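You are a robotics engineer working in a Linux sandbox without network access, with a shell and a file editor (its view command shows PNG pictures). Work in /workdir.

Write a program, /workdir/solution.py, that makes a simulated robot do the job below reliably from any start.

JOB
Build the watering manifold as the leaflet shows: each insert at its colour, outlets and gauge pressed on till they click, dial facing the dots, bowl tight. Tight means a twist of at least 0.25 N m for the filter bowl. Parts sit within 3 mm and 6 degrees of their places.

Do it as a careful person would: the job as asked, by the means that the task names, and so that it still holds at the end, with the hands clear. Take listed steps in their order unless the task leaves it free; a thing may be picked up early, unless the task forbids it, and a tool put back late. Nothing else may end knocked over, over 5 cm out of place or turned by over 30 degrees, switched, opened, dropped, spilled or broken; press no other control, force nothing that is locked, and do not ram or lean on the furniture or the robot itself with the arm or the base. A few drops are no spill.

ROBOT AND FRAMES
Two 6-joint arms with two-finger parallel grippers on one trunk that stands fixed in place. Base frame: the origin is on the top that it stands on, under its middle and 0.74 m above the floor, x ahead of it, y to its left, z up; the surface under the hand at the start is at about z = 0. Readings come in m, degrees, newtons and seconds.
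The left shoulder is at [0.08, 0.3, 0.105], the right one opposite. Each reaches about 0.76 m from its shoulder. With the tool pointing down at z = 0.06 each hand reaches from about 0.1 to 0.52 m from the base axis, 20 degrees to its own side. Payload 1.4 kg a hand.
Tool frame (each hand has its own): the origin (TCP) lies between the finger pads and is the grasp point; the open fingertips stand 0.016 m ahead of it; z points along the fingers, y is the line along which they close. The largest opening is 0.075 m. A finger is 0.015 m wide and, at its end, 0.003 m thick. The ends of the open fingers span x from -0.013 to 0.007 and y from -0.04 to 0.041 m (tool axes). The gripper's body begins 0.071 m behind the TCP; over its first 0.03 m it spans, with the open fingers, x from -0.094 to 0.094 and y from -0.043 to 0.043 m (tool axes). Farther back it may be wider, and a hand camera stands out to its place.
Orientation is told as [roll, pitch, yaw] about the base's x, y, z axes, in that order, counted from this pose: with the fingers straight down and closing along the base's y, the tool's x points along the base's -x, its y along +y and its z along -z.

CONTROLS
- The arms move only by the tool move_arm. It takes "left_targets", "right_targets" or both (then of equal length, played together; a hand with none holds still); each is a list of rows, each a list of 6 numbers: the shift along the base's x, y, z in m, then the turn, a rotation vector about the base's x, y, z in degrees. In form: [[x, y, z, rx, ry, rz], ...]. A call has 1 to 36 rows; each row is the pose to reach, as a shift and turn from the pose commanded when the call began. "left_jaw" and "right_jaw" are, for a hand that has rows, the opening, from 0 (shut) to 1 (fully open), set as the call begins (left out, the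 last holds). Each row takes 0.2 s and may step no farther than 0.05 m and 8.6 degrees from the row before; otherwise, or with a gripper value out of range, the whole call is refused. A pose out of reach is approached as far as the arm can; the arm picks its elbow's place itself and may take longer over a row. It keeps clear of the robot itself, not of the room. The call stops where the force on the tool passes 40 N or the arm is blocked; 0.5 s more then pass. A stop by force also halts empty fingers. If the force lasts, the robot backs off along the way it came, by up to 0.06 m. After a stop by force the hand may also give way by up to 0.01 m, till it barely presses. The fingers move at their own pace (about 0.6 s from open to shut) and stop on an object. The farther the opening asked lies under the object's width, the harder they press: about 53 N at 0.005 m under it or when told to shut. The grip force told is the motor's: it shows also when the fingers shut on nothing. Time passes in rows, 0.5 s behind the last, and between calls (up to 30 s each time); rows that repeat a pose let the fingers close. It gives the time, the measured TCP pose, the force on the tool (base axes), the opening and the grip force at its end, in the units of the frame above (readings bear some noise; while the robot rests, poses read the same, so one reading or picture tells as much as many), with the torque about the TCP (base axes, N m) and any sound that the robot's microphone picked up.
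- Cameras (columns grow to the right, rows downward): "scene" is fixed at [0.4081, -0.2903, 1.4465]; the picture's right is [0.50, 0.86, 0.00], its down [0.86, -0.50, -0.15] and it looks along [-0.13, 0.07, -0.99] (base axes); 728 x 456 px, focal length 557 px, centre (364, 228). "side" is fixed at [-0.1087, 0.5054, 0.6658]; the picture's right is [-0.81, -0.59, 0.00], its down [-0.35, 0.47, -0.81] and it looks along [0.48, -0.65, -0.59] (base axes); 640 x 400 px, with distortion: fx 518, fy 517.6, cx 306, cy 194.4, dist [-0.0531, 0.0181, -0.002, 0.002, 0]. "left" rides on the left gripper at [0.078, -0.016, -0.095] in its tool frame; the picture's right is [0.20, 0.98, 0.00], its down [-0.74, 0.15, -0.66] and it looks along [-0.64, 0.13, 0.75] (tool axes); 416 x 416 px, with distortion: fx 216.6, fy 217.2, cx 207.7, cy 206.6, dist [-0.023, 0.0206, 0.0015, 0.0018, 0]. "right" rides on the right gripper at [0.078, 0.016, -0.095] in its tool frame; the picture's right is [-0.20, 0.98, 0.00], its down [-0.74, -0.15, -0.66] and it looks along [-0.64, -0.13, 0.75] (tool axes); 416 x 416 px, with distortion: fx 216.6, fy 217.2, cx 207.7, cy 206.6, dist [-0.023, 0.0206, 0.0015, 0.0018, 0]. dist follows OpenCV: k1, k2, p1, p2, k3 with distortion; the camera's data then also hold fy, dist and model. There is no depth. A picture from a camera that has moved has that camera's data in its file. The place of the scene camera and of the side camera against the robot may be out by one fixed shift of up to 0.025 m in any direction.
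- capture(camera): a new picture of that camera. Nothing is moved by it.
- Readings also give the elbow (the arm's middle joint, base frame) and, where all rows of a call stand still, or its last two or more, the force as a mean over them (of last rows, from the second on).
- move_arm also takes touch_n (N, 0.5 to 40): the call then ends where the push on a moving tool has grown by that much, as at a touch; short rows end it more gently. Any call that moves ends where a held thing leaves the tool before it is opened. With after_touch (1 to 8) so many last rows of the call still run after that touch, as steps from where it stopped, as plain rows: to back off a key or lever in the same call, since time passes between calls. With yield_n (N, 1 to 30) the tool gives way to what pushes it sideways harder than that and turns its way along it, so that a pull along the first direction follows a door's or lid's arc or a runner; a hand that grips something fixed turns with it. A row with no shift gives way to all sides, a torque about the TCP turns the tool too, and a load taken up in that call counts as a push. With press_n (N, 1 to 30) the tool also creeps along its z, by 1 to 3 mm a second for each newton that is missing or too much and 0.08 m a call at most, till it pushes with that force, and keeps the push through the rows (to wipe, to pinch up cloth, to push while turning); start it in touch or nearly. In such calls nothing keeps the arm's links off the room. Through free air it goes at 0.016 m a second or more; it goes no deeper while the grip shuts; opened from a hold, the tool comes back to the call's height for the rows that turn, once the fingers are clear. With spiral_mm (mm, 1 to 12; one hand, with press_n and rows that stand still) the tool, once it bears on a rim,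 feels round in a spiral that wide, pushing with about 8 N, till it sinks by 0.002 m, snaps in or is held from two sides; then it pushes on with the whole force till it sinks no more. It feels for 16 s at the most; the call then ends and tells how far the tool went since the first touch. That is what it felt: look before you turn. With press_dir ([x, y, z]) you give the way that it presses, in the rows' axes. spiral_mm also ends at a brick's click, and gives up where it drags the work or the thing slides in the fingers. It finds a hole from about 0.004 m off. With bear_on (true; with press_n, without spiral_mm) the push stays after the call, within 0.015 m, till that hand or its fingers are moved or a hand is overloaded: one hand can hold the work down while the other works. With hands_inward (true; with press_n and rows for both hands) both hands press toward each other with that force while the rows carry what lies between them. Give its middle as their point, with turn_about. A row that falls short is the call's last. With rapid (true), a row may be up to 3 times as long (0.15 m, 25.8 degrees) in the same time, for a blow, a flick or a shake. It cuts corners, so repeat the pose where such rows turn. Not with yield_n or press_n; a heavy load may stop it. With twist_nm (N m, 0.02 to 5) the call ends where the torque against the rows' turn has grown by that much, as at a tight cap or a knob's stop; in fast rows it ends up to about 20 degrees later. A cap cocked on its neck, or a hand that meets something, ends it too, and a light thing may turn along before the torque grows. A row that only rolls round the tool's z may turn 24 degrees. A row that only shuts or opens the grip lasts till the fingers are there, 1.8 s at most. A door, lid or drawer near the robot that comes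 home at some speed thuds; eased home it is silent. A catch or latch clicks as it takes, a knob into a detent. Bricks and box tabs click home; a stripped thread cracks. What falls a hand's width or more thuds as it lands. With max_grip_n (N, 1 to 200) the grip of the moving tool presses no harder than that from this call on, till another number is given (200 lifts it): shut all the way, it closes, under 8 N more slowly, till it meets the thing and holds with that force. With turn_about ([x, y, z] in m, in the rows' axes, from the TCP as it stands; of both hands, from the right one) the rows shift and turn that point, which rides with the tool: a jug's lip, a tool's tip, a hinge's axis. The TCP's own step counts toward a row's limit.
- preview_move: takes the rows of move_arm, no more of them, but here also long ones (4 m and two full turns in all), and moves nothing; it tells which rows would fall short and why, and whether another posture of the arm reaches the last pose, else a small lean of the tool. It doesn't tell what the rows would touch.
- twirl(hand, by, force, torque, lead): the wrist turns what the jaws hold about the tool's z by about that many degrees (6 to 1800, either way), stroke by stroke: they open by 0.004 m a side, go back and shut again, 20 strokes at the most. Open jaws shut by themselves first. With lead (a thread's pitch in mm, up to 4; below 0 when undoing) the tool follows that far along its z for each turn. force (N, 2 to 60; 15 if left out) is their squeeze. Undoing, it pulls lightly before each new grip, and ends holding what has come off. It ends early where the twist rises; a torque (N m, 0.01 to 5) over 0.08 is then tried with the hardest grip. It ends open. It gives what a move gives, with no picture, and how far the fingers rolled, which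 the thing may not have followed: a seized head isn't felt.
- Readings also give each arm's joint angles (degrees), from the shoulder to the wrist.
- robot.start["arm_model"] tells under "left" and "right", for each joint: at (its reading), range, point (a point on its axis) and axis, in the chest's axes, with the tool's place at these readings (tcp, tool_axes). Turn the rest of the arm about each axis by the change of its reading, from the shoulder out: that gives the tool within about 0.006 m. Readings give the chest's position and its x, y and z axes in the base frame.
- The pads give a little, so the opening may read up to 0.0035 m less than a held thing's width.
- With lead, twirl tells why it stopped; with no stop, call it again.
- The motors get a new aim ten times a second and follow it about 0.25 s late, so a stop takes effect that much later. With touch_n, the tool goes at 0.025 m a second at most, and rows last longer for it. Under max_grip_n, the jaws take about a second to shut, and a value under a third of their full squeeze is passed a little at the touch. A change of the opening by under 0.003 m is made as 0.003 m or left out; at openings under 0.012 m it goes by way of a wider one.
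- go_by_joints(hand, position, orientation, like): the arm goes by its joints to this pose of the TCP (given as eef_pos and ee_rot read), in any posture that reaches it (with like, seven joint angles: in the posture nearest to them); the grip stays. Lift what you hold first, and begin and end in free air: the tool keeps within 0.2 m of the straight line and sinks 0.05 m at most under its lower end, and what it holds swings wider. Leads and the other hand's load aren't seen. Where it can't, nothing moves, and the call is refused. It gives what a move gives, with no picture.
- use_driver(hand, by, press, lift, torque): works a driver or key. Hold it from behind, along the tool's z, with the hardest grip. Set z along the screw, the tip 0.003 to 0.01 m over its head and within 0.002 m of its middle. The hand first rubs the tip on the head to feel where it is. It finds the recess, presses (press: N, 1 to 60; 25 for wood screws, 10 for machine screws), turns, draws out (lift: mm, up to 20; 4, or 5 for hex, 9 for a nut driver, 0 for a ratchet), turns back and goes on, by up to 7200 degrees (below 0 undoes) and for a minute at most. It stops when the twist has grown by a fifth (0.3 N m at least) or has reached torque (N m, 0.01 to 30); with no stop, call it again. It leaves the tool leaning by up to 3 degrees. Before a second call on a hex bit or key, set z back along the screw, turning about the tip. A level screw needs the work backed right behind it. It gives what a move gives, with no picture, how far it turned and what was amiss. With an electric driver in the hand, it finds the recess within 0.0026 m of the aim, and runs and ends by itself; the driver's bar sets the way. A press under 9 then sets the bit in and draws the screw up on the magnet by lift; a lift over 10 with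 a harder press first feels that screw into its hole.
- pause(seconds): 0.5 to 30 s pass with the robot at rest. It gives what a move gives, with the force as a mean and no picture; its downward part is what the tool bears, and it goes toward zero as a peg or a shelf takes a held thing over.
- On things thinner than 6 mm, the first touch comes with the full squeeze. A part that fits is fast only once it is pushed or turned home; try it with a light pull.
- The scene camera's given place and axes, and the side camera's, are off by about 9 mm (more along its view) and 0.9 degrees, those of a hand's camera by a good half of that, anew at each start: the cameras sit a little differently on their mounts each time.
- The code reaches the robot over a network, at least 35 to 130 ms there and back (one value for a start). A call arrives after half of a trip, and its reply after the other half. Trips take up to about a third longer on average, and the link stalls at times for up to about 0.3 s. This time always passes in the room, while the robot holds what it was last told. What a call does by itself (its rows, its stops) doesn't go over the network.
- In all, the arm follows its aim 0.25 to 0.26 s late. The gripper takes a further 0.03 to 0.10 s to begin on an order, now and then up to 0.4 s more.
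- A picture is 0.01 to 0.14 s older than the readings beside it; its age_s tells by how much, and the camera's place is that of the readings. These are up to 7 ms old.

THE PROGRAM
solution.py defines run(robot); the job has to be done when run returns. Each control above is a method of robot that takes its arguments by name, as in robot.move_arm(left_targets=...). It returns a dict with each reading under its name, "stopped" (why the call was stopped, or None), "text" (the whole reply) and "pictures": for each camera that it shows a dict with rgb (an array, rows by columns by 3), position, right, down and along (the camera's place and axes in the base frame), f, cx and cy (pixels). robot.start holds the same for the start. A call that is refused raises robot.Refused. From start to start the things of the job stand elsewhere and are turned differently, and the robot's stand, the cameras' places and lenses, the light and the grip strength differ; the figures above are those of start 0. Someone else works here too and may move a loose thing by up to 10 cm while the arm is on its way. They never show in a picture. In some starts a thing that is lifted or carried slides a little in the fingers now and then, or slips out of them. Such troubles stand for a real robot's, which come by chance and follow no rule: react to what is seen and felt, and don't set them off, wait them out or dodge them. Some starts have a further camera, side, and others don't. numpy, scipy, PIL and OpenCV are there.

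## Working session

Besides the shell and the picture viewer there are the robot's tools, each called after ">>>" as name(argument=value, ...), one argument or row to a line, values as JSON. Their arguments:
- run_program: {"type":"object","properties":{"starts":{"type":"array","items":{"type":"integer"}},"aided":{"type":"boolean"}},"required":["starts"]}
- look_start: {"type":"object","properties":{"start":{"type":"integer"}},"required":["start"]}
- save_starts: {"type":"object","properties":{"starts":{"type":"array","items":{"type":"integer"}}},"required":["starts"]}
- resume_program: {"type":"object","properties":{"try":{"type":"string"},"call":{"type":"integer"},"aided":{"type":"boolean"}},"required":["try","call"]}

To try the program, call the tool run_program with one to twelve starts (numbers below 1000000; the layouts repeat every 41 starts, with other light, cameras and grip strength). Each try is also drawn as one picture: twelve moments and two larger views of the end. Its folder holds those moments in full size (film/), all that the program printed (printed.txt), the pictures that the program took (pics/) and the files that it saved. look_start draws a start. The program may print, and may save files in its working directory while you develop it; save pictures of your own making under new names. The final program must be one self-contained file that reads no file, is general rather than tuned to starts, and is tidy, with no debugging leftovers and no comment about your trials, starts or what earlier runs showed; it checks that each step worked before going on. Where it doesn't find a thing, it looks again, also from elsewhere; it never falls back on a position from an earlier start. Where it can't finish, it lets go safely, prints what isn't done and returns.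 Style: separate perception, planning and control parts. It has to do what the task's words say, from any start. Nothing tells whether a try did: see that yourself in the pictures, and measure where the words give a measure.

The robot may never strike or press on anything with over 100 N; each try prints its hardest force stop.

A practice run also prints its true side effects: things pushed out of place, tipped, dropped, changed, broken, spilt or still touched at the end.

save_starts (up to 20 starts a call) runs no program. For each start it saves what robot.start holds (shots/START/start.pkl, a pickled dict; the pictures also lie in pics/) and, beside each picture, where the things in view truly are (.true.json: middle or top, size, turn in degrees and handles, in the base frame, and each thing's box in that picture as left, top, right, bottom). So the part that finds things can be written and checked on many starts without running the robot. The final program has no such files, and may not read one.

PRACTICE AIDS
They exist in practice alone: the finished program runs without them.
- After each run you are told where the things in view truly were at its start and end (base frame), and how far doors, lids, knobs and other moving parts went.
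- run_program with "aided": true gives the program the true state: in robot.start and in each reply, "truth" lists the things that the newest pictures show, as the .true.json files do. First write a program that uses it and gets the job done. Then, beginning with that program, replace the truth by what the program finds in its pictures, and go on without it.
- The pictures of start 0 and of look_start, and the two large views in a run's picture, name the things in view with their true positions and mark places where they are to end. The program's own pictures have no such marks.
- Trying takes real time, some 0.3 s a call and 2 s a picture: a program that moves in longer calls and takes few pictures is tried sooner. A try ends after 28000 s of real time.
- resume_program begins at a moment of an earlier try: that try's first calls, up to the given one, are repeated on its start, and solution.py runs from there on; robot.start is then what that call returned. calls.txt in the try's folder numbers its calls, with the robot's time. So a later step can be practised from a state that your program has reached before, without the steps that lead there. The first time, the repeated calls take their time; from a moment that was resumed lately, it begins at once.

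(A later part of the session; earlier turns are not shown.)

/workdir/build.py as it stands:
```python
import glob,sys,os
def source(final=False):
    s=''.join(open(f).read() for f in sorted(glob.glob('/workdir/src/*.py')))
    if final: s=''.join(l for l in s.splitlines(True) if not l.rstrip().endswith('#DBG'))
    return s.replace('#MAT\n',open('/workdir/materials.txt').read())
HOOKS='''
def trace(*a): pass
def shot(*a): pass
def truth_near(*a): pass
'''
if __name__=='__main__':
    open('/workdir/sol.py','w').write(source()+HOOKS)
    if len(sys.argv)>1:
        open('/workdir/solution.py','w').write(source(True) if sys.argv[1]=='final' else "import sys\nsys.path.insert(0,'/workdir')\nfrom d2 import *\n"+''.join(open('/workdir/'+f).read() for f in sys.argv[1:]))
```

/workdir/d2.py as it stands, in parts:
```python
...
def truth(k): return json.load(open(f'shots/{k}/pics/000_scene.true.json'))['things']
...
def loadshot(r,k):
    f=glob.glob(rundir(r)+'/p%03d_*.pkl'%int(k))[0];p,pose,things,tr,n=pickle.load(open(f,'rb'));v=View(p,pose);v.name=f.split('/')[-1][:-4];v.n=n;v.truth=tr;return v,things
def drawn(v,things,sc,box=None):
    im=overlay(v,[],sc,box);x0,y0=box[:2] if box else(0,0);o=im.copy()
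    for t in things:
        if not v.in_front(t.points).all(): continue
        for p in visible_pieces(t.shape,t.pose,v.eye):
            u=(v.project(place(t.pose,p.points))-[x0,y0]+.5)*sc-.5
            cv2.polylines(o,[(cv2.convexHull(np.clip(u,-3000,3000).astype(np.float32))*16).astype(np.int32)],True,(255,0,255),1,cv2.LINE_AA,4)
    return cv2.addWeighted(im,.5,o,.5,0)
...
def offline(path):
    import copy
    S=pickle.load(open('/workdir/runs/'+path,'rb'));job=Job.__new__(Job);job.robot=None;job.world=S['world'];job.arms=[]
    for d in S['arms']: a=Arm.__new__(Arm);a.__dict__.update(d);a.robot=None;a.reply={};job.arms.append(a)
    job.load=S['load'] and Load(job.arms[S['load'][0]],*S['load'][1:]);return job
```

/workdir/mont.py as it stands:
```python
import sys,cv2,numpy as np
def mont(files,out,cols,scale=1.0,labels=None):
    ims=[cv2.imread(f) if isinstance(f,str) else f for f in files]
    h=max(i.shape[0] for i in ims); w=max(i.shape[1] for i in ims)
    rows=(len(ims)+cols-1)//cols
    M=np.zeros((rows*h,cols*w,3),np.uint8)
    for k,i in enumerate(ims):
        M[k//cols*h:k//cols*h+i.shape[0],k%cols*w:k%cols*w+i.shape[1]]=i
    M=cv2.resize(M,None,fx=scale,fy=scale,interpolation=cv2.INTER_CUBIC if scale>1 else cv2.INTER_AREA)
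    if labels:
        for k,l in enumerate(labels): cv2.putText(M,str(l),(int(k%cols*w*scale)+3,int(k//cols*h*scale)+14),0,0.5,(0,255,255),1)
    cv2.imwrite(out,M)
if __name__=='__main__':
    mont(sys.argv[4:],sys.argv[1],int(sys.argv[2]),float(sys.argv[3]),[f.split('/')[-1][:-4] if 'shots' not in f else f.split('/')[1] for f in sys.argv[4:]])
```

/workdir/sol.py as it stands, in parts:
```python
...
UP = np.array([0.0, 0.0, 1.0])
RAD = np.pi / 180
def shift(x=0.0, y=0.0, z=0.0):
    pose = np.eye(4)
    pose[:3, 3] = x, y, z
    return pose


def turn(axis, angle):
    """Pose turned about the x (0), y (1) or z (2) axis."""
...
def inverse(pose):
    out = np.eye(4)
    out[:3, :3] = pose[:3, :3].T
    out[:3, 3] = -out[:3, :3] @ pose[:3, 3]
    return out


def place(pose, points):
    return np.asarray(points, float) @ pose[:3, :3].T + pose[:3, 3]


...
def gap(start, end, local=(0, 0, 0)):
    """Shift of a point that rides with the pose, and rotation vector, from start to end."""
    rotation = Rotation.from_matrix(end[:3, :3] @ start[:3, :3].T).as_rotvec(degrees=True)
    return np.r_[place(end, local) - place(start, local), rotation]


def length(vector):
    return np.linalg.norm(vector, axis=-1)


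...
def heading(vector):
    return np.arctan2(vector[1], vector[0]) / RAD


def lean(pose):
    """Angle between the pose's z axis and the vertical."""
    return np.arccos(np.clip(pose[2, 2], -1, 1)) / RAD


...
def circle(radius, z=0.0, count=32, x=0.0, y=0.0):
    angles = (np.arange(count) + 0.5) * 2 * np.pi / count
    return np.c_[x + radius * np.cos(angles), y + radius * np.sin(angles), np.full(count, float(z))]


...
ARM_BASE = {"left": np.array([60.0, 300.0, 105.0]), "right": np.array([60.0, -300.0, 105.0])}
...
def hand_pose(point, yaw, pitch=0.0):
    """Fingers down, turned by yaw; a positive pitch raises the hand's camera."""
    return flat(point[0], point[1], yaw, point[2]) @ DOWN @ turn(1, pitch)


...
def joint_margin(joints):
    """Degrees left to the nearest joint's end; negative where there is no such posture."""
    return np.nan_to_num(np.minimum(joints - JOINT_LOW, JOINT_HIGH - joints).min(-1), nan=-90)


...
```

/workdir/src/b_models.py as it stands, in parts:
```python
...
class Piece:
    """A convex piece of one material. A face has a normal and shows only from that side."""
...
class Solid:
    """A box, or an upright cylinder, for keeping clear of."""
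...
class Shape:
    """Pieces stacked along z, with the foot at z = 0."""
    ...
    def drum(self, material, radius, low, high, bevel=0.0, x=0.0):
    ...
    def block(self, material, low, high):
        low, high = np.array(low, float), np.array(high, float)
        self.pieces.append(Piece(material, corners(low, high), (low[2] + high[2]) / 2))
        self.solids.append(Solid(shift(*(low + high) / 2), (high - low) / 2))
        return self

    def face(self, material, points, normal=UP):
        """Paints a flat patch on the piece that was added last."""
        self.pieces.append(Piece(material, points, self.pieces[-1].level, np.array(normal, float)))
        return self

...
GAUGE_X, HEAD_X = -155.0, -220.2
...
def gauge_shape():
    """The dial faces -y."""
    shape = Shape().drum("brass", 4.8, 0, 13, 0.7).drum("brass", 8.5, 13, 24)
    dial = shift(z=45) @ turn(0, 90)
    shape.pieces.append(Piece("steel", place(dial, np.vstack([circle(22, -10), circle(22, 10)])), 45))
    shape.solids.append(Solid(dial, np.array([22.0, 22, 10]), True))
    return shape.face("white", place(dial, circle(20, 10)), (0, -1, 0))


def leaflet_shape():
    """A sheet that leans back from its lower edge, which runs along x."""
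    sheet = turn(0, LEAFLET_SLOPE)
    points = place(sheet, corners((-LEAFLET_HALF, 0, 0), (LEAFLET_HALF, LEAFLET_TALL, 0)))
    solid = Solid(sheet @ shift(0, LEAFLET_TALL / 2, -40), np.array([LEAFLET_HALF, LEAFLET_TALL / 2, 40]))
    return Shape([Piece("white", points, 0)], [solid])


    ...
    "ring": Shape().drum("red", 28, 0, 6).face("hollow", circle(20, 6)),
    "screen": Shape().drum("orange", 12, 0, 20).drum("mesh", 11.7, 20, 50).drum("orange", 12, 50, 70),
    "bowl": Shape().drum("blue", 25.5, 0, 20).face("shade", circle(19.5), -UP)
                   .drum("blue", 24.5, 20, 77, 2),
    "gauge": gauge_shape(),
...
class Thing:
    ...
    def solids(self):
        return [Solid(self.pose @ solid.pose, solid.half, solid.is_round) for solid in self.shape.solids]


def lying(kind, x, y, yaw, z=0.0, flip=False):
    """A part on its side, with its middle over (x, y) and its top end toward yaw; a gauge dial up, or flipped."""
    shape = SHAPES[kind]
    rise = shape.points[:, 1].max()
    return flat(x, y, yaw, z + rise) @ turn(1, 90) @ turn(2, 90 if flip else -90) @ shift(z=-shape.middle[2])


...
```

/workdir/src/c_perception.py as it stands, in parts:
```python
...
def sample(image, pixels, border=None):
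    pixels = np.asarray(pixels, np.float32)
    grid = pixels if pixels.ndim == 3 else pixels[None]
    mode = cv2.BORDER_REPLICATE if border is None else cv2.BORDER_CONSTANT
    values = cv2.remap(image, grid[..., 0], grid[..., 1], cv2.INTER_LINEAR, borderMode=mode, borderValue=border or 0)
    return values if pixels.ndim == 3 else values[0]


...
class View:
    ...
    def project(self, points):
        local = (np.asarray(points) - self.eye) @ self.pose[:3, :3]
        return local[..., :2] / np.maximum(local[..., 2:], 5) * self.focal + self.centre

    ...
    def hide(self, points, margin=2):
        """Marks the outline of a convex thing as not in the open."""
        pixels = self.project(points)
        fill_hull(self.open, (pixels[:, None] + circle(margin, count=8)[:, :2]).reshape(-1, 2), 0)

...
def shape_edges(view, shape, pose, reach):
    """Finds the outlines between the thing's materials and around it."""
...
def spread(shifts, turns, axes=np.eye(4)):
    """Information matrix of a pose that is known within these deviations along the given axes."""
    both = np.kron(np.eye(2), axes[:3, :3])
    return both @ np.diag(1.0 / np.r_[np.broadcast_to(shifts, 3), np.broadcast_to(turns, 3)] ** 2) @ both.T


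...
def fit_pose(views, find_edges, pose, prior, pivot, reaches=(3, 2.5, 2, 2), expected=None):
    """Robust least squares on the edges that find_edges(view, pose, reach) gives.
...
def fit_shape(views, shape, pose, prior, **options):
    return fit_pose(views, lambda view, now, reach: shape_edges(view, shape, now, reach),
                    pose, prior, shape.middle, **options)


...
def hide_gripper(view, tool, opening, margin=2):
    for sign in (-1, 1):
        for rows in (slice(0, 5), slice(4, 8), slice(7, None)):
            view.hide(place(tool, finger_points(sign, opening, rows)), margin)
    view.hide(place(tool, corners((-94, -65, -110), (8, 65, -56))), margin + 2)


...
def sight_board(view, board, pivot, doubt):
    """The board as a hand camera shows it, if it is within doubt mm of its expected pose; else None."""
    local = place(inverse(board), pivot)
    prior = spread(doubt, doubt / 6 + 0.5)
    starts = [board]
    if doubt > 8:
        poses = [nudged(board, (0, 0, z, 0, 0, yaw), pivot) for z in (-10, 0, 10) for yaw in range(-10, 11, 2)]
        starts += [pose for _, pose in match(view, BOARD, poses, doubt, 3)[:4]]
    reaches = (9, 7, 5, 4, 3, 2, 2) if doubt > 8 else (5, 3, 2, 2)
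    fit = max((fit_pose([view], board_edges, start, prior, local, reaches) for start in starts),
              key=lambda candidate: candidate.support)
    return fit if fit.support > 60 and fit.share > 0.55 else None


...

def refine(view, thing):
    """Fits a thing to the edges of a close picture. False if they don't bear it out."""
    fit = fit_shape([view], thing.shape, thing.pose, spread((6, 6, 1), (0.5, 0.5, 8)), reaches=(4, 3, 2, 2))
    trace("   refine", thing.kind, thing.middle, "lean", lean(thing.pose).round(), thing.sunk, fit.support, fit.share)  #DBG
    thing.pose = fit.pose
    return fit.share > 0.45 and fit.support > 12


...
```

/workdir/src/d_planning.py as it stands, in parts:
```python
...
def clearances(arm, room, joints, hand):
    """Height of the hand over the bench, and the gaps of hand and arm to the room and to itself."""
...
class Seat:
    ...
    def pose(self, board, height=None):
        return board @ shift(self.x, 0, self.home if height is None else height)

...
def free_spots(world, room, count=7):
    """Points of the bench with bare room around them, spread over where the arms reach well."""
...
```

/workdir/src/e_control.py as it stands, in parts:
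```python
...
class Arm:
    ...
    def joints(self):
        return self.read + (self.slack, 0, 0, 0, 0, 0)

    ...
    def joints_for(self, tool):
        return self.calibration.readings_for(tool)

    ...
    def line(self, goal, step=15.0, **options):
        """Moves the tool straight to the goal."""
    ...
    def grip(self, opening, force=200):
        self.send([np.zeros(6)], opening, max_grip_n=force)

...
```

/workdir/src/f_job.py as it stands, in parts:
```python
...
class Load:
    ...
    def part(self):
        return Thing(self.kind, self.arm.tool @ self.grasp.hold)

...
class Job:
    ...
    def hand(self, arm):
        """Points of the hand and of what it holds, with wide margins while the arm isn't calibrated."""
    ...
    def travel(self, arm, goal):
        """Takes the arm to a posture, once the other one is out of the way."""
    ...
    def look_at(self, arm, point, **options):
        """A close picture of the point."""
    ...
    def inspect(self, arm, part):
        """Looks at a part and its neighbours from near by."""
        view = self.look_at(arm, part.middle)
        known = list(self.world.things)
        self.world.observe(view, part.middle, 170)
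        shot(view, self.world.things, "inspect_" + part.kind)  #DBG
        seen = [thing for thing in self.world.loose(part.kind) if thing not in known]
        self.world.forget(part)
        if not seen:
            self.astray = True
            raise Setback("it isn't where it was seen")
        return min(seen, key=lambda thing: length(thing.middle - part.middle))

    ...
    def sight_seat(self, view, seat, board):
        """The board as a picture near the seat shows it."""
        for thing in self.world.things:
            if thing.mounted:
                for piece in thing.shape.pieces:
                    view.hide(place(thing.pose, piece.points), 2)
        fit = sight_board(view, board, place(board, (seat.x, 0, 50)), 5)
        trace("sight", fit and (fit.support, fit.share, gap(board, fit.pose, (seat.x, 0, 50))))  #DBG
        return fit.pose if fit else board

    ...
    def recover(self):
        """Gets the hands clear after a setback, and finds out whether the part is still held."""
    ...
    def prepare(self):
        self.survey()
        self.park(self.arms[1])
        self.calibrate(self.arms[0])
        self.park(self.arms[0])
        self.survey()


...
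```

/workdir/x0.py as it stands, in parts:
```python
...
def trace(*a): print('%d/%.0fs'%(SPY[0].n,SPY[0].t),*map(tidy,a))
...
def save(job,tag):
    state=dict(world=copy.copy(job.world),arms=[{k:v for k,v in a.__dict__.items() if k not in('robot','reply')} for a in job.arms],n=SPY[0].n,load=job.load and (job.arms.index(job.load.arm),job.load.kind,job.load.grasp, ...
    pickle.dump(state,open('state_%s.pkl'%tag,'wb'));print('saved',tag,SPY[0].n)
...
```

View /workdir/v/a.png

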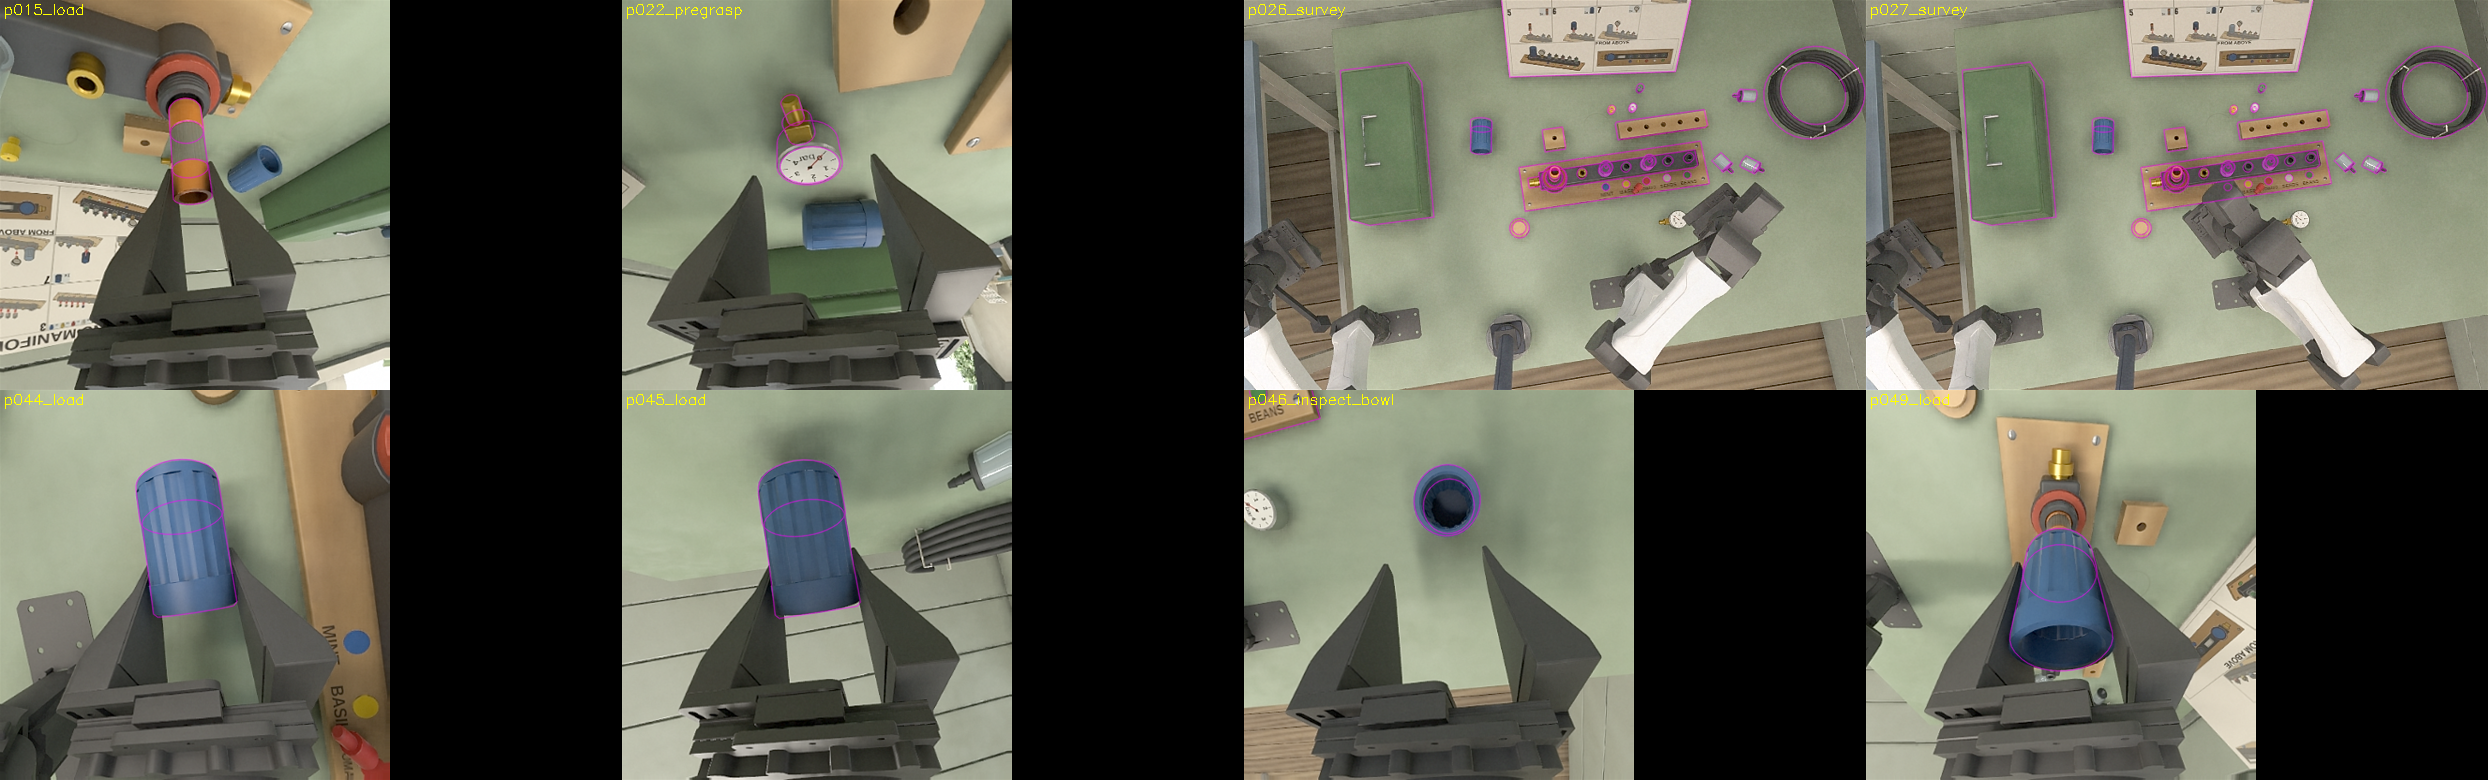

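```bash
cd /workdir && python3 - <<'E'
from d2 import *
ims=[]
for k,kind in((21,'gauge'),(23,'gauge'),(25,'gauge'),(38,'bowl'),(42,'bowl'),(39,'bowl'),(11,'screen'),(20,'screen')):
    v,th=loadshot(21,k);c=[t for t in th if t.kind==kind]
    if not c: c=[Thing('gauge',lying('gauge',189.5,-417.7,90))]
    t=c[-1];u=v.project(t.points);cc=(u.min(0)+u.max(0))/2;r=(u.max(0)-u.min(0)).max()*.62
    ims.append(cv2.resize(drawn(v,[t] if k!=25 else [],390/(2*r),(cc[0]-r,cc[1]-r,cc[0]+r,cc[1]+r)),(390,390)))
mont(ims,'v/a.png',4,1)
E
python3 - <<'E'
import sys;sys.path.insert(0,'/workdir')
import os;os.chdir('/workdir')
from d2 import *
for t in truth(1):
    if any(w in t['name'] for w in('gauge','bowl','screen','blue','ring')) or t['name']=='barbed outlet' and t['tilt']<5: print(t['name'],t['size'],t['centre'],t.get('foot_top_z'),t['tilt'])
E
```

```text
blue flow insert [0.017, 0.017, 0.028] [0.513, -0.472, 0.014] [0.0, 0.028] 0
filter screen [0.024, 0.024, 0.07] [0.44, 0.058, 0.035] [0.0, 0.07] 0
seal ring [0.056, 0.056, 0.006] [0.241, -0.057, 0.011] [0.008, 0.014] 0
barbed outlet [0.03, 0.03, 0.053] [0.368, -0.584, 0.027] [0.0, 0.053] 0
barbed outlet [0.03, 0.03, 0.053] [0.508, -0.546, 0.027] [0.0, 0.053] 0
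filter bowl [0.051, 0.051, 0.077] [0.474, 0.002, 0.025] [-0.005, 0.055] 91
pressure gauge [0.044, 0.02, 0.067] [0.491, -0.108, 0.01] [0.0, 0.02] 90
```

View /workdir/v/a.png

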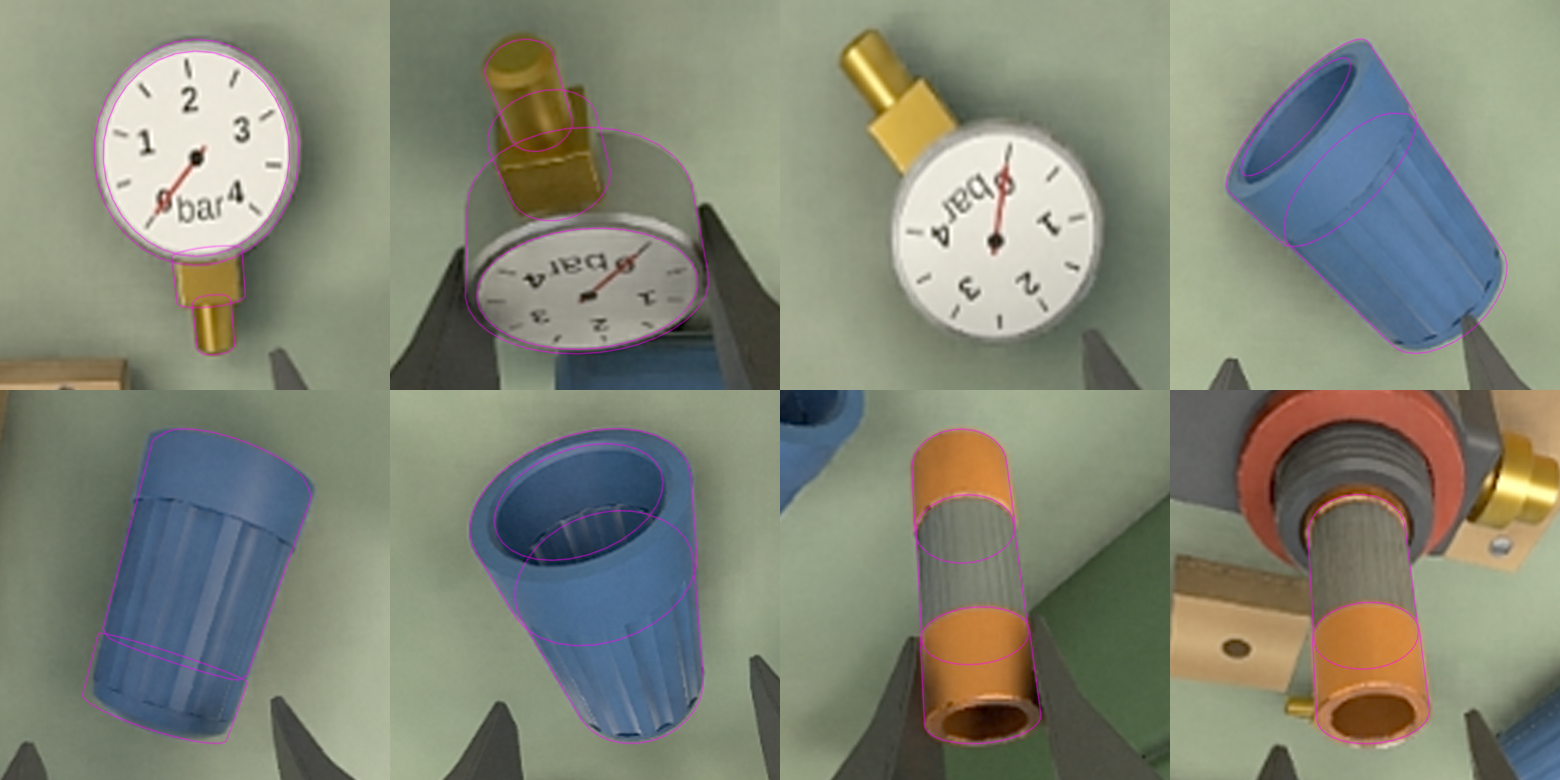

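```bash
cd /workdir && python3 - <<'E'
p='src/b_models.py';s=open(p).read()
a=s.index('    shape = Shape().drum("brass", 4.8');b=s.index('def leaflet_shape')
s=s[:a]+'''    shape = Shape().drum("brass", 4.8, 0, 14, 1).block("brass", (-7, -7, 14), (7, 7, 24))
    dial = shift(z=45) @ turn(0, 90)
    case = Shape().drum("steel", 22, -10, 10, 1.2)
    shape.pieces.append(Piece("steel", place(dial, case.points), 45))
    shape.solids.append(Solid(dial, case.solids[0].half, True))
    return shape.face("white", place(dial, circle(19.8, 10)), (0, -1, 0))


'''+s[b:]
s=s.replace('''    "bowl": Shape().drum("blue", 25.5, 0, 20).face("shade", circle(19.5), -UP)
                   .drum("blue", 24.5, 20, 77, 2),''','''    "bowl": Shape().drum("blue", 25.5, 0, 20, 0.8).drum("blue", 24.3, 20, 70).drum("blue", 23, 66, 77, 3),''')
open(p,'w').write(s)
E
python3 build.py; cat > t13.py <<'E'
# fit model dims over shots
from d2 import *
import sys,sol
def make(kind,d):
    if kind=='gauge':
        rs,bs,zb,hb,bev,rf,yf=d
        shape = Shape().drum("brass", rs, 0, zb, bs).block("brass", (-hb, -hb, zb), (hb, hb, 24))
        dial = shift(z=45) @ turn(0, 90);case = Shape().drum("steel", 22, -10, 10, bev)
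        shape.pieces.append(Piece("steel", place(dial, case.points), 45))
        return shape.face("white", place(dial, circle(rf, yf)), (0, -1, 0))
    if kind=='bowl':
        b0,z1,r2,z2,r3,b3=d
        return Shape().drum("blue", 25.5, 0, z1, b0).drum("blue", r2, z1, z2).drum("blue", r3, 60, 77, b3)
    if kind=='screen':
        r,z1,z2,rm,b=d
        return Shape().drum("orange", r, 0, z1,b).drum("mesh", rm, z1, z2).drum("orange", r, z2, 70,b)
D={'gauge':[4.8,1,14,7,1.2,19.8,10],'bowl':[.8,20,24.3,70,23,3],'screen':[12,20,50,11.7,.3]}
if __name__=='__main__':
  for kind,ks in(('gauge',(21,22,23,24)),('bowl',(38,39,40,41)),('screen',(9,10,11,12,19,20))):
    data=[]
    for k in ks:
        v,th=loadshot(21,k);data.append([v,[t for t in th if t.kind==kind][-1].pose])
    def score(d,upd=False):
        S=make(kind,d);tot=0;sh=[]
        for e in data:
            f=fit_shape([e[0]],S,e[1],spread(5,3),reaches=(2,2));E=shape_edges(e[0],S,f.pose,2)
            tot+=(np.exp(-(E.offsets/.5)**2)*(E.weights>.1)).sum()/len(E.offsets);sh.append(round(f.share,2))
            if upd:e[1]=f.pose
        return tot,sh
    d=np.array(D[kind],float);best=score(d,True);best=score(d,True);print(kind,best)
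    for step in(1,.5,.25,.25):
        for i in range(len(d)):
            for sg in(1,-1):
                e=d.copy();e[i]=max(e[i]+sg*step,0.01);s=score(e)
                if s[0]>best[0]+.003: d,best=e,s
        score(d,True)
    print(d,best)
E
python3 t13.py; python3 - <<'E'
import sys;sys.path.insert(0,'/workdir')
from d2 import *
job=offline('021_start1/state_11.pkl');w=job.world
for k in(12,15,49):
    v,th=loadshot(21,k);v.hide(th[0].points,3)
    arm=job.arms[0];tool=v.pose@inverse(arm.calibration.mount);hide_gripper(v,tool,23 if k<20 else 48)
    for t in w.things:
        if t.mounted and (t.kind!='screen' or k>20):
            for p in t.shape.pieces: v.hide(place(t.pose,p.points),2)
    f=fit_pose([v],board_edges,w.board,spread(2.5,1),(HEAD_X,0,50),(5,3,2,2));print(f.support,f.share,gap(w.board,f.pose,(HEAD_X,0,50)),np.sqrt(np.diag(np.linalg.inv(f.information+spread(2.5,1)))))
E
```

```text
gauge (np.float64(1.9418120355324353), [0.76, 0.65, 0.65, 0.63])
[ 4.8   0.76 13.25  7.    1.7  19.8  10.75] (np.float64(2.221544183202537), [0.76, 0.67, 0.71, 0.69])
bowl (np.float64(2.56710707512467), [0.89, 0.86, 0.8, 0.79])
[ 0.01 18.5  24.55 69.5  23.    2.75] (np.float64(2.8236767625134878), [0.93, 0.93, 0.82, 0.79])
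screen (np.float64(3.5336962586672622), [0.81, 0.87, 0.73, 0.8, 0.66, 0.62])
[12.  21.  50.  11.7  0.3] (np.float64(3.804221224018776), [0.89, 0.96, 0.8, 0.85, 0.68, 0.65])
52.0 0.9285714285714286 [-0.54 -0.07  0.26 -0.05 -0.08  0.11] [0.57 0.22 0.66 0.37 0.59 0.3 ]
46.0 0.8679245283018868 [-1.06 -0.09 -0.6  -0.24 -0.19 -0.04] [0.54 0.22 0.59 0.36 0.59 0.35]
54.0 0.9818181818181818 [ 0.33  1.66  1.98  0.43  0.02 -0.03] [0.86 0.6  1.21 0.82 0.94 0.26]
```

```bash
cd /workdir && python3 - <<'E'
p='src/b_models.py';s=open(p).read()
s=s.replace('drum("brass", 4.8, 0, 14, 1).block("brass", (-7, -7, 14), (7, 7, 24))','drum("brass", 4.8, 0, 13.3, 0.8).block("brass", (-7, -7, 13.3), (7, 7, 24))')
s=s.replace('22, -10, 10, 1.2)','22, -10, 10, 1.7)').replace('circle(19.8, 10))','circle(19.8, 10.4))')
s=s.replace('''drum("blue", 25.5, 0, 20, 0.8).drum("blue", 24.3, 20, 70).drum("blue", 23, 66, 77, 3),''','''drum("blue", 25.5, 0, 18.5).drum("blue", 24.5, 18.5, 69.5).drum("blue", 23, 64, 77, 2.8),''')
s=s.replace('''drum("orange", 12, 0, 20).drum("mesh", 11.7, 20, 50).drum("orange", 12, 50, 70),''','''drum("orange", 12, 0, 21).drum("mesh", 11.7, 21, 50).drum("orange", 12, 50, 70),''')
open(p,'w').write(s)
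p='src/c_perception.py';s=open(p).read()
s=s.replace("return fit if fit.support > 60 and fit.share > 0.55 else None","return fit if fit.support > (60 if doubt > 8 else 25) and fit.share > 0.55 else None")
s=s.replace('''def refine(view, thing):
    """Fits a thing to the edges of a close picture. False if they don't bear it out."""
    fit = fit_shape([view], thing.shape, thing.pose, spread((6, 6, 1), (0.5, 0.5, 8)), reaches=(4, 3, 2, 2))
''','''def ribs_uppermost(view, pose):
    """A bowl's pose, turned end for end if its ribs show at the end that was taken for its smooth mouth."""
    angles = (heading(place(inverse(pose), view.eye)) + np.linspace(-55, 55, 45)) * RAD
    ribbing = []
    for heights in (np.arange(9.0, 17), np.arange(61.0, 69)):
        points = np.dstack(np.broadcast_arrays(25 * np.cos(angles), 25 * np.sin(angles), heights[:, None]))
        pixels = view.project(place(pose, points))
        shown = sample(view.open, pixels, 0).min(0) > 0.99
        bends = np.abs(np.diff(np.log(sample(view.rgb, pixels).mean((0, 2)) + 10), 2))
        ribbing.append(np.r_[bends[shown[2:] & shown[:-2]], 0].mean())
    trace("   ribs", ribbing[0], ribbing[1])  #DBG
    return pose if ribbing[1] > ribbing[0] else pose @ shift(z=77) @ turn(0, 180)


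def refine(view, thing):
    """Fits a thing to the edges of a close picture. False if they don't bear it out."""
    prior = spread((6, 6, 1.5), (0.5, 0.5, 8))
    fit = fit_shape([view], thing.shape, thing.pose, prior, reaches=(4, 3, 2, 2))
    if thing.kind == "bowl":
        fit = fit_shape([view], thing.shape, ribs_uppermost(view, fit.pose), prior)
''')
open(p,'w').write(s)
p='src/f_job.py';s=open(p).read()
s=s.replace("fit = sight_board(view, board, place(board, (seat.x, 0, 50)), 5)","fit = sight_board(view, board, place(board, (seat.x, 0, 50)), 2.5)")
s=s.replace("view = self.look_at(arm, part.middle)","view = self.look_at(arm, part.middle, slant=35 * (part.kind == \"bowl\" and not 45 < lean(part.pose) < 135))")
open(p,'w').write(s)
E
cat > x8.py <<'E'
def main(robot):
    job=Job(robot);job.prepare();save(job,'prep');arm=job.arms[0]
    room=job.room(arm);R=[]
    spots=[s for s in free_spots(job.world,room,30) if 170<length((s-ARM_BASE['right'])[:2])<480]
    spots.sort(key=lambda s:heading(s-ARM_BASE['right']));arm.grip(0)
    for p in spots[:12]:
      for pitch in(0,-35):
        rad=heading(p-ARM_BASE['right']);goal=hand_pose(p,rad,pitch);low=place(goal,[(7,0,16),(-7,0,16)])[:,2].min();goal=shift(z=-low)@goal
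        q=arm.joints_for(goal)
        if joint_margin(q)<3 or clearances(arm,room,q,job.hand(arm))[1].min()<8: continue
        try:
            job.travel(arm,arm.joints_for(shift(z=20)@goal));arm.line(shift(z=10)@goal,4);Z=[]
            for z in np.arange(7,-12,-3):
                arm.line(shift(z=z)@goal,2);h=place(arm.tool,[(7,0,16),(-7,0,16)])[:,2].min();Z.append((h,arm.force[2]))
                if h-z>4: break
            trace(p[:2],pitch,arm.joints.round(),np.array(Z).T.round(1).tolist());R.append((arm.joints,pitch,Z))
            arm.line(shift(z=20)@goal)
        except Setback as e: print(e);job.recover()
    pickle.dump(R,open('touch.pkl','wb'))
E
python3 build.py x0.py x8.py
```

```text
(no output)
```

>>> run_program(
  starts=[1,7,22],
)

```text
start 1: the program ran to its end; ended at 170 s after 114 calls; force stops 0; side effects: none; picture: runs/022_start1/film.png
truly, at the start (base frame, m): blue flow insert middle [0.513, -0.472, 0.014], turned 49.0 degrees; yellow flow insert middle [0.496, -0.32, 0.014], turned -135.0 degrees; red flow insert middle [0.397, -0.519, 0.014], turned -115.0 degrees; white flow insert middle [0.492, -0.372, 0.014], turned 48.0 degrees; green flow insert middle [0.539, -0.399, 0.014], turned 149.0 degrees; filter screen middle [0.44, 0.058, 0.035], turned 151.0 degrees; seal ring middle [0.241, -0.057, 0.011], turned -85.0 degrees; barbed outlet middle [0.318, -0.57, 0.015], turned -53.0 degrees; barbed outlet middle [0.304, -0.639, 0.015], turned 57.0 degrees; barbed outlet middle [0.368, -0.584, 0.027], turned -93.0 degrees; barbed outlet middle [0.483, -0.651, 0.015], turned -102.0 degrees; barbed outlet middle [0.508, -0.546, 0.027], turned -123.0 degrees; filter bowl middle [0.474, 0.002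, 0.025], turned 81.0 degrees; pressure gauge middle [0.491, -0.108, 0.01], turned 5.0 degrees; tool case middle [0.47, 0.22, 0.058], turned 179.0 degrees; insert strip middle [0.44, -0.44, 0.009], turned -90.0 degrees
truly, at the end (base frame, m): blue flow insert middle [0.513, -0.472, 0.014], turned 49.0 degrees; yellow flow insert middle [0.496, -0.32, 0.014], turned -135.0 degrees; red flow insert middle [0.397, -0.519, 0.014], turned -115.0 degrees; white flow insert middle [0.492, -0.372, 0.014], turned 48.0 degrees; green flow insert middle [0.539, -0.399, 0.014], turned 149.0 degrees; filter screen middle [0.44, 0.058, 0.035], turned 151.0 degrees; seal ring middle [0.241, -0.057, 0.011], turned -85.0 degrees; barbed outlet middle [0.318, -0.57, 0.015], turned -53.0 degrees; barbed outlet middle [0.304, -0.639, 0.015], turned 57.0 degrees; barbed outlet middle [0.368, -0.584, 0.027], turned -93.0 degrees; barbed outlet middle [0.483, -0.651, 0.015], turned -102.0 degrees; barbed outlet middle [0.508, -0.546, 0.027], turned -123.0 degrees; filter bowl middle [0.474, 0.002, 0.025], turned 81.0 degrees; pressure gauge middle [0.491, -0.108, 0.01], turned 5.0 degrees; ring rest middle [0.241, -0.057, 0.006], turned -85.0 degrees; tool case middle [0.47, 0.22, 0.058], turned 179.0 degrees

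start 7: the program ran to its end; ended at 150 s after 99 calls; force stops 0; side effects: none; picture: runs/022_start7/film.png
truly, at the start (base frame, m): blue flow insert middle [0.511, -0.357, 0.008], turned 89.0 degrees; yellow flow insert middle [0.401, -0.239, 0.014], turned 31.0 degrees; red flow insert middle [0.454, -0.414, 0.02], turned -87.0 degrees; white flow insert middle [0.561, -0.363, 0.014], turned -21.0 degrees; green flow insert middle [0.453, -0.182, 0.014], turned 94.0 degrees; filter screen middle [0.161, -0.209, 0.035], turned -97.0 degrees; seal ring middle [0.239, -0.008, 0.011], turned -85.0 degrees; barbed outlet middle [0.276, -0.53, 0.015], turned 9.0 degrees; barbed outlet middle [0.317, -0.637, 0.015], turned -87.0 degrees; barbed outlet middle [0.346, -0.489, 0.027], turned -73.0 degrees; barbed outlet middle [0.425, -0.572, 0.015], turned 170.0 degrees; barbed outlet middle [0.521, -0.499, 0.015], turned -77.0 degrees; filter bowl middle [0.538, 0.094, 0.025], turned -151.0 degrees; pressure gauge middle [0.536, -0.214, 0.01], turned -70.0 degrees; tool case middle [0.47, 0.32, 0.058], turned 179.0 degrees; coiled garden hose middle [0.46, -0.72, 0.032], turned -90.0 degrees
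truly, at the end (base frame, m): blue flow insert middle [0.511, -0.357, 0.008], turned 89.0 degrees; yellow flow insert middle [0.401, -0.239, 0.014], turned 31.0 degrees; red flow insert middle [0.454, -0.414, 0.02], turned -87.0 degrees; white flow insert middle [0.561, -0.363, 0.014], turned -21.0 degrees; green flow insert middle [0.453, -0.182, 0.014], turned 94.0 degrees; filter screen middle [0.161, -0.209, 0.035], turned -97.0 degrees; seal ring middle [0.239, -0.008, 0.011], turned -85.0 degrees; barbed outlet middle [0.276, -0.53, 0.015], turned 9.0 degrees; barbed outlet middle [0.317, -0.637, 0.015], turned -87.0 degrees; barbed outlet middle [0.346, -0.489, 0.027], turned -73.0 degrees; barbed outlet middle [0.425, -0.572, 0.015], turned 170.0 degrees; barbed outlet middle [0.521, -0.499, 0.015], turned -77.0 degrees; filter bowl middle [0.538, 0.094, 0.025], turned -151.0 degrees; pressure gauge middle [0.536, -0.214, 0.01], turned -70.0 degrees; ring rest middle [0.239, -0.008, 0.006], turned -85.0 degrees; tool case middle [0.47, 0.32, 0.058], turned 179.0 degrees

start 22: the program ran to its end; ended at 175 s after 121 calls; force stops 0; side effects: none; picture: runs/022_start22/film.png
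truly, at the start (base frame, m): blue flow insert middle [0.528, -0.479, 0.014], turned 106.0 degrees; yellow flow insert middle [0.394, -0.328, 0.014], turned -93.0 degrees; red flow insert middle [0.44, -0.524, 0.02], turned -90.0 degrees; white flow insert middle [0.489, -0.323, 0.014], turned 178.0 degrees; green flow insert middle [0.503, -0.356, 0.014], turned -175.0 degrees; filter screen middle [0.166, -0.22, 0.035], turned -112.0 degrees; seal ring middle [0.302, 0.021, 0.011], turned -75.0 degrees; barbed outlet middle [0.251, -0.586, 0.015], turned -96.0 degrees; barbed outlet middle [0.323, -0.662, 0.015], turned -131.0 degrees; barbed outlet middle [0.352, -0.565, 0.015], turned 16.0 degrees; barbed outlet middle [0.54, -0.62, 0.027], turned -81.0 degrees; barbed outlet middle [0.412, -0.653, 0.015], turned -111.0 degrees; filter bowl middle [0.467, 0.009, 0.025], turned -16.0 degrees; pressure gauge middle [0.517, -0.258, 0.01], turned 51.0 degrees; tool case middle [0.47, 0.22, 0.058], turned 179.0 degrees; insert strip middle [0.44, -0.44, 0.009], turned -90.0 degrees
truly, at the end (base frame, m): blue flow insert middle [0.528, -0.479, 0.014], turned 106.0 degrees; yellow flow insert middle [0.394, -0.328, 0.014], turned -93.0 degrees; red flow insert middle [0.44, -0.524, 0.02], turned -90.0 degrees; white flow insert middle [0.489, -0.323, 0.014], turned 178.0 degrees; green flow insert middle [0.503, -0.356, 0.014], turned -175.0 degrees; filter screen middle [0.166, -0.22, 0.035], turned -112.0 degrees; seal ring middle [0.302, 0.021, 0.011], turned -75.0 degrees; barbed outlet middle [0.251, -0.586, 0.015], turned -96.0 degrees; barbed outlet middle [0.323, -0.662, 0.015], turned -131.0 degrees; barbed outlet middle [0.352, -0.565, 0.015],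 turned 16.0 degrees; barbed outlet middle [0.54, -0.62, 0.027], turned -81.0 degrees; barbed outlet middle [0.412, -0.653, 0.015], turned -111.0 degrees; filter bowl middle [0.467, 0.009, 0.025], turned -16.0 degrees; pressure gauge middle [0.517, -0.258, 0.01], turned 51.0 degrees; ring rest middle [0.302, 0.021, 0.006], turned -75.0 degrees; tool case middle [0.47, 0.22, 0.058], turned 179.0 degrees
```

```bash
cd /workdir && for f in runs/022*/out.txt; do echo $f; grep -v 'refine\|calibrate\|ribs' $f | cut -c1-170; done
```

```text
runs/022_start1/out.txt
saved prep 31
38/68s [ 150. -640.] 0 [-75.  30.  90.  56.   0.  -2.] ((8.2 5 4 2.6) (1.3 1.5 2.2 5.1))
45/77s [ 150. -640.] -35 [-75.   3. 131.   7.   0.  -2.] ((6 4.8 2.2 2.1) (0.7 -0.1 4.2 7.1))
53/88s [ 150. -520.] 0 [-68.   7. 122.  48.   0.  -2.] ((5.6 4.6 1.6 1.3 1.2) (-0.2 0.5 4.7 7.4 9.4))
61/98s [ 150. -520.] -35 [-68. -26. 154.  13.   0.  -2.] ((5.9 2.7 1.1 0.8 0.5) (0.2 1.2 5.2 11.9 15.3))
69/108s [ 190. -420.] 0 [-43.  -5. 135.  47.   0.  -2.] ((4.4 2.3 1.2 0.6 0.3) (1.2 0.8 0.7 5.3 11.3))
77/120s [ 190. -180.] 0 [ 43.  -5. 135.  47.  -0.  -2.] ((6.5 4.4 0.8 0.6 0.5) (1.6 0.9 4.1 6.8 12))
85/130s [310.  40.] -35 [ 54.  17. 114.  10.   0.  -2.] ((7.1 2.5 1.2 1 0.7) (0.9 1 4.9 4.9 7.8))
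92/140s [190.  80.] 0 [71. 42. 70. 64.  0. -2.] ((5.8 3.6 3.3 3) (-0.1 2.2 2.7 6.5))
99/149s [190.  80.] -35 [ 71.  13. 119.   9.   0.  -2.] ((7.2 3.2 2.7 2.3) (0.7 0.8 3.1 6.2))
107/160s [ 110. -100.] 0 [ 76.   1. 128.  47.  -0.  -2.] ((8.5 4.1 2 2 1.7) (1.5 1 4.5 7.4 11.1))
    # 113 move_arm {'right hand out of reach, approached as far as the arm can': "row 3 (row 3: the arm would meet the robot's body; short by 0.004 m and 0.0 degrees)"}
the right arm was stopped: out of reach
END 114 169.5 11.396048014
runs/022_start22/out.txt
saved prep 31
39/66s [ 110. -600.] 0 [-80.  21. 104.  54.   1.  -1.] ((7.5 4.8 1.7 1.4 1.1) (0.9 1.2 0.5 3.6 6.2))
47/77s [ 110. -600.] -35 [-80.  -8. 142.  10.   1.  -1.] ((7.1 2.8 1.2 1 0.7) (0.7 0.4 3.9 7.5 12.1))
55/87s [ 230. -620.] 0 [-62.  33.  87.  60.   1.  -1.] ((5.4 5 2.2 0.6 0.4) (1 0.3 0.2 3.2 6.9))
63/97s [ 230. -620.] -35 [-62.   6. 129.  10.   1.  -1.] ((5.9 4.4 0.6 0.4 0) (0.9 1.3 1.5 5.8 9))
71/108s [ 170. -500.] 0 [-61.   6. 124.  50.   1.  -1.] ((6.2 4.5 0.8 0.4 0.2) (0.5 1.1 1.2 4.8 8.6))
79/117s [ 170. -500.] -35 [-61. -28. 155.  18.   2.  -1.] ((6.5 2.1 1.1 0.2 0.1) (0.8 1.9 1.3 8 10.2))
87/128s [ 210. -400.] 0 [-34.  -4. 135.  50.   1.  -1.] ((6 4.7 0.1 -0.3 -0.4) (0.7 1.7 2 5.5 8.2))
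95/139s [ 470. -120.] 0 [24. 56. 47. 77.  1. -1.] ((6 4.1 0.6 -0.1 -0.3) (0.5 1.2 3.2 2.9 5))
103/150s [150. -80.] 0 [ 68.   8. 122.  51.   1.  -1.] ((7.2 3.4 1.7 1.5 1.4) (1.6 1.1 2 5.8 9.1))
    # 106 move_arm {'right hand out of reach, approached as far as the arm can': "row 2 (row 2: the arm would meet the robot's body; short by 0.005 m and 0.0 degrees)"}
the right arm was stopped: out of reach
113/165s [170.  80.] 0 [74. 41. 74. 65.  1. -2.] ((8 4 2.7 2.6) (0.9 0.4 4.3 6.1))
120/174s [170.  80.] -35 [ 74.  12. 121.  12.   1.  -1.] ((5.7 3 2.4 2.2) (0.9 1 3.2 6.3))
END 121 174.7 11.227538301
runs/022_start7/out.txt
saved prep 31
39/69s [ 130. -520.] 0 [-72.   6. 124.  48.   2.   5.] ((6.9 5.1 1.5 1.4 1.2) (0.4 0.9 3.7 6 9))
47/79s [ 130. -520.] -35 [-72. -28. 154.  15.   2.   5.] ((6.8 3.6 1.6 1.4 1.2) (1.1 1.7 4.5 9.5 14.7))
55/89s [ 190. -640.] 0 [-69.  33.  86.  58.   2.   5.] ((6.3 4.9 1.5 1.4 1.3) (1.2 1 2.8 3.4 7))
63/99s [ 190. -640.] -35 [-69.   5. 129.   8.   2.   5.] ((5.8 4.4 1.3 1.2 1) (1.7 1.8 4.6 6.6 10.4))
71/110s [ 190. -420.] 0 [-43.  -6. 135.  48.   2.   5.] ((6.2 4.5 0.7 0.4 0.2) (1.2 1 1.8 6.6 9.5))
78/122s [230. 140.] -35 [ 69.  26. 100.  15.   2.   5.] ((8.9 4.8 3.7 3.5) (1.1 1.4 4.7 6.2))
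85/132s [ 130. -100.] 0 [ 71.   2. 127.  48.   2.   5.] ((6.6 3.3 2.8 2.5) (0.5 0.5 4.4 6.8))
91/140s [130. 100.] 0 [80. 42. 69. 65.  2.  5.] ((6 5.6 5.2) (1.4 2.3 3))
98/149s [130. 100.] -35 [ 80.  13. 118.  10.   2.   5.] ((8.5 4.7 4.5 4.3) (1.1 2.3 7 6.9))
END 99 150.3 11.827661152
```

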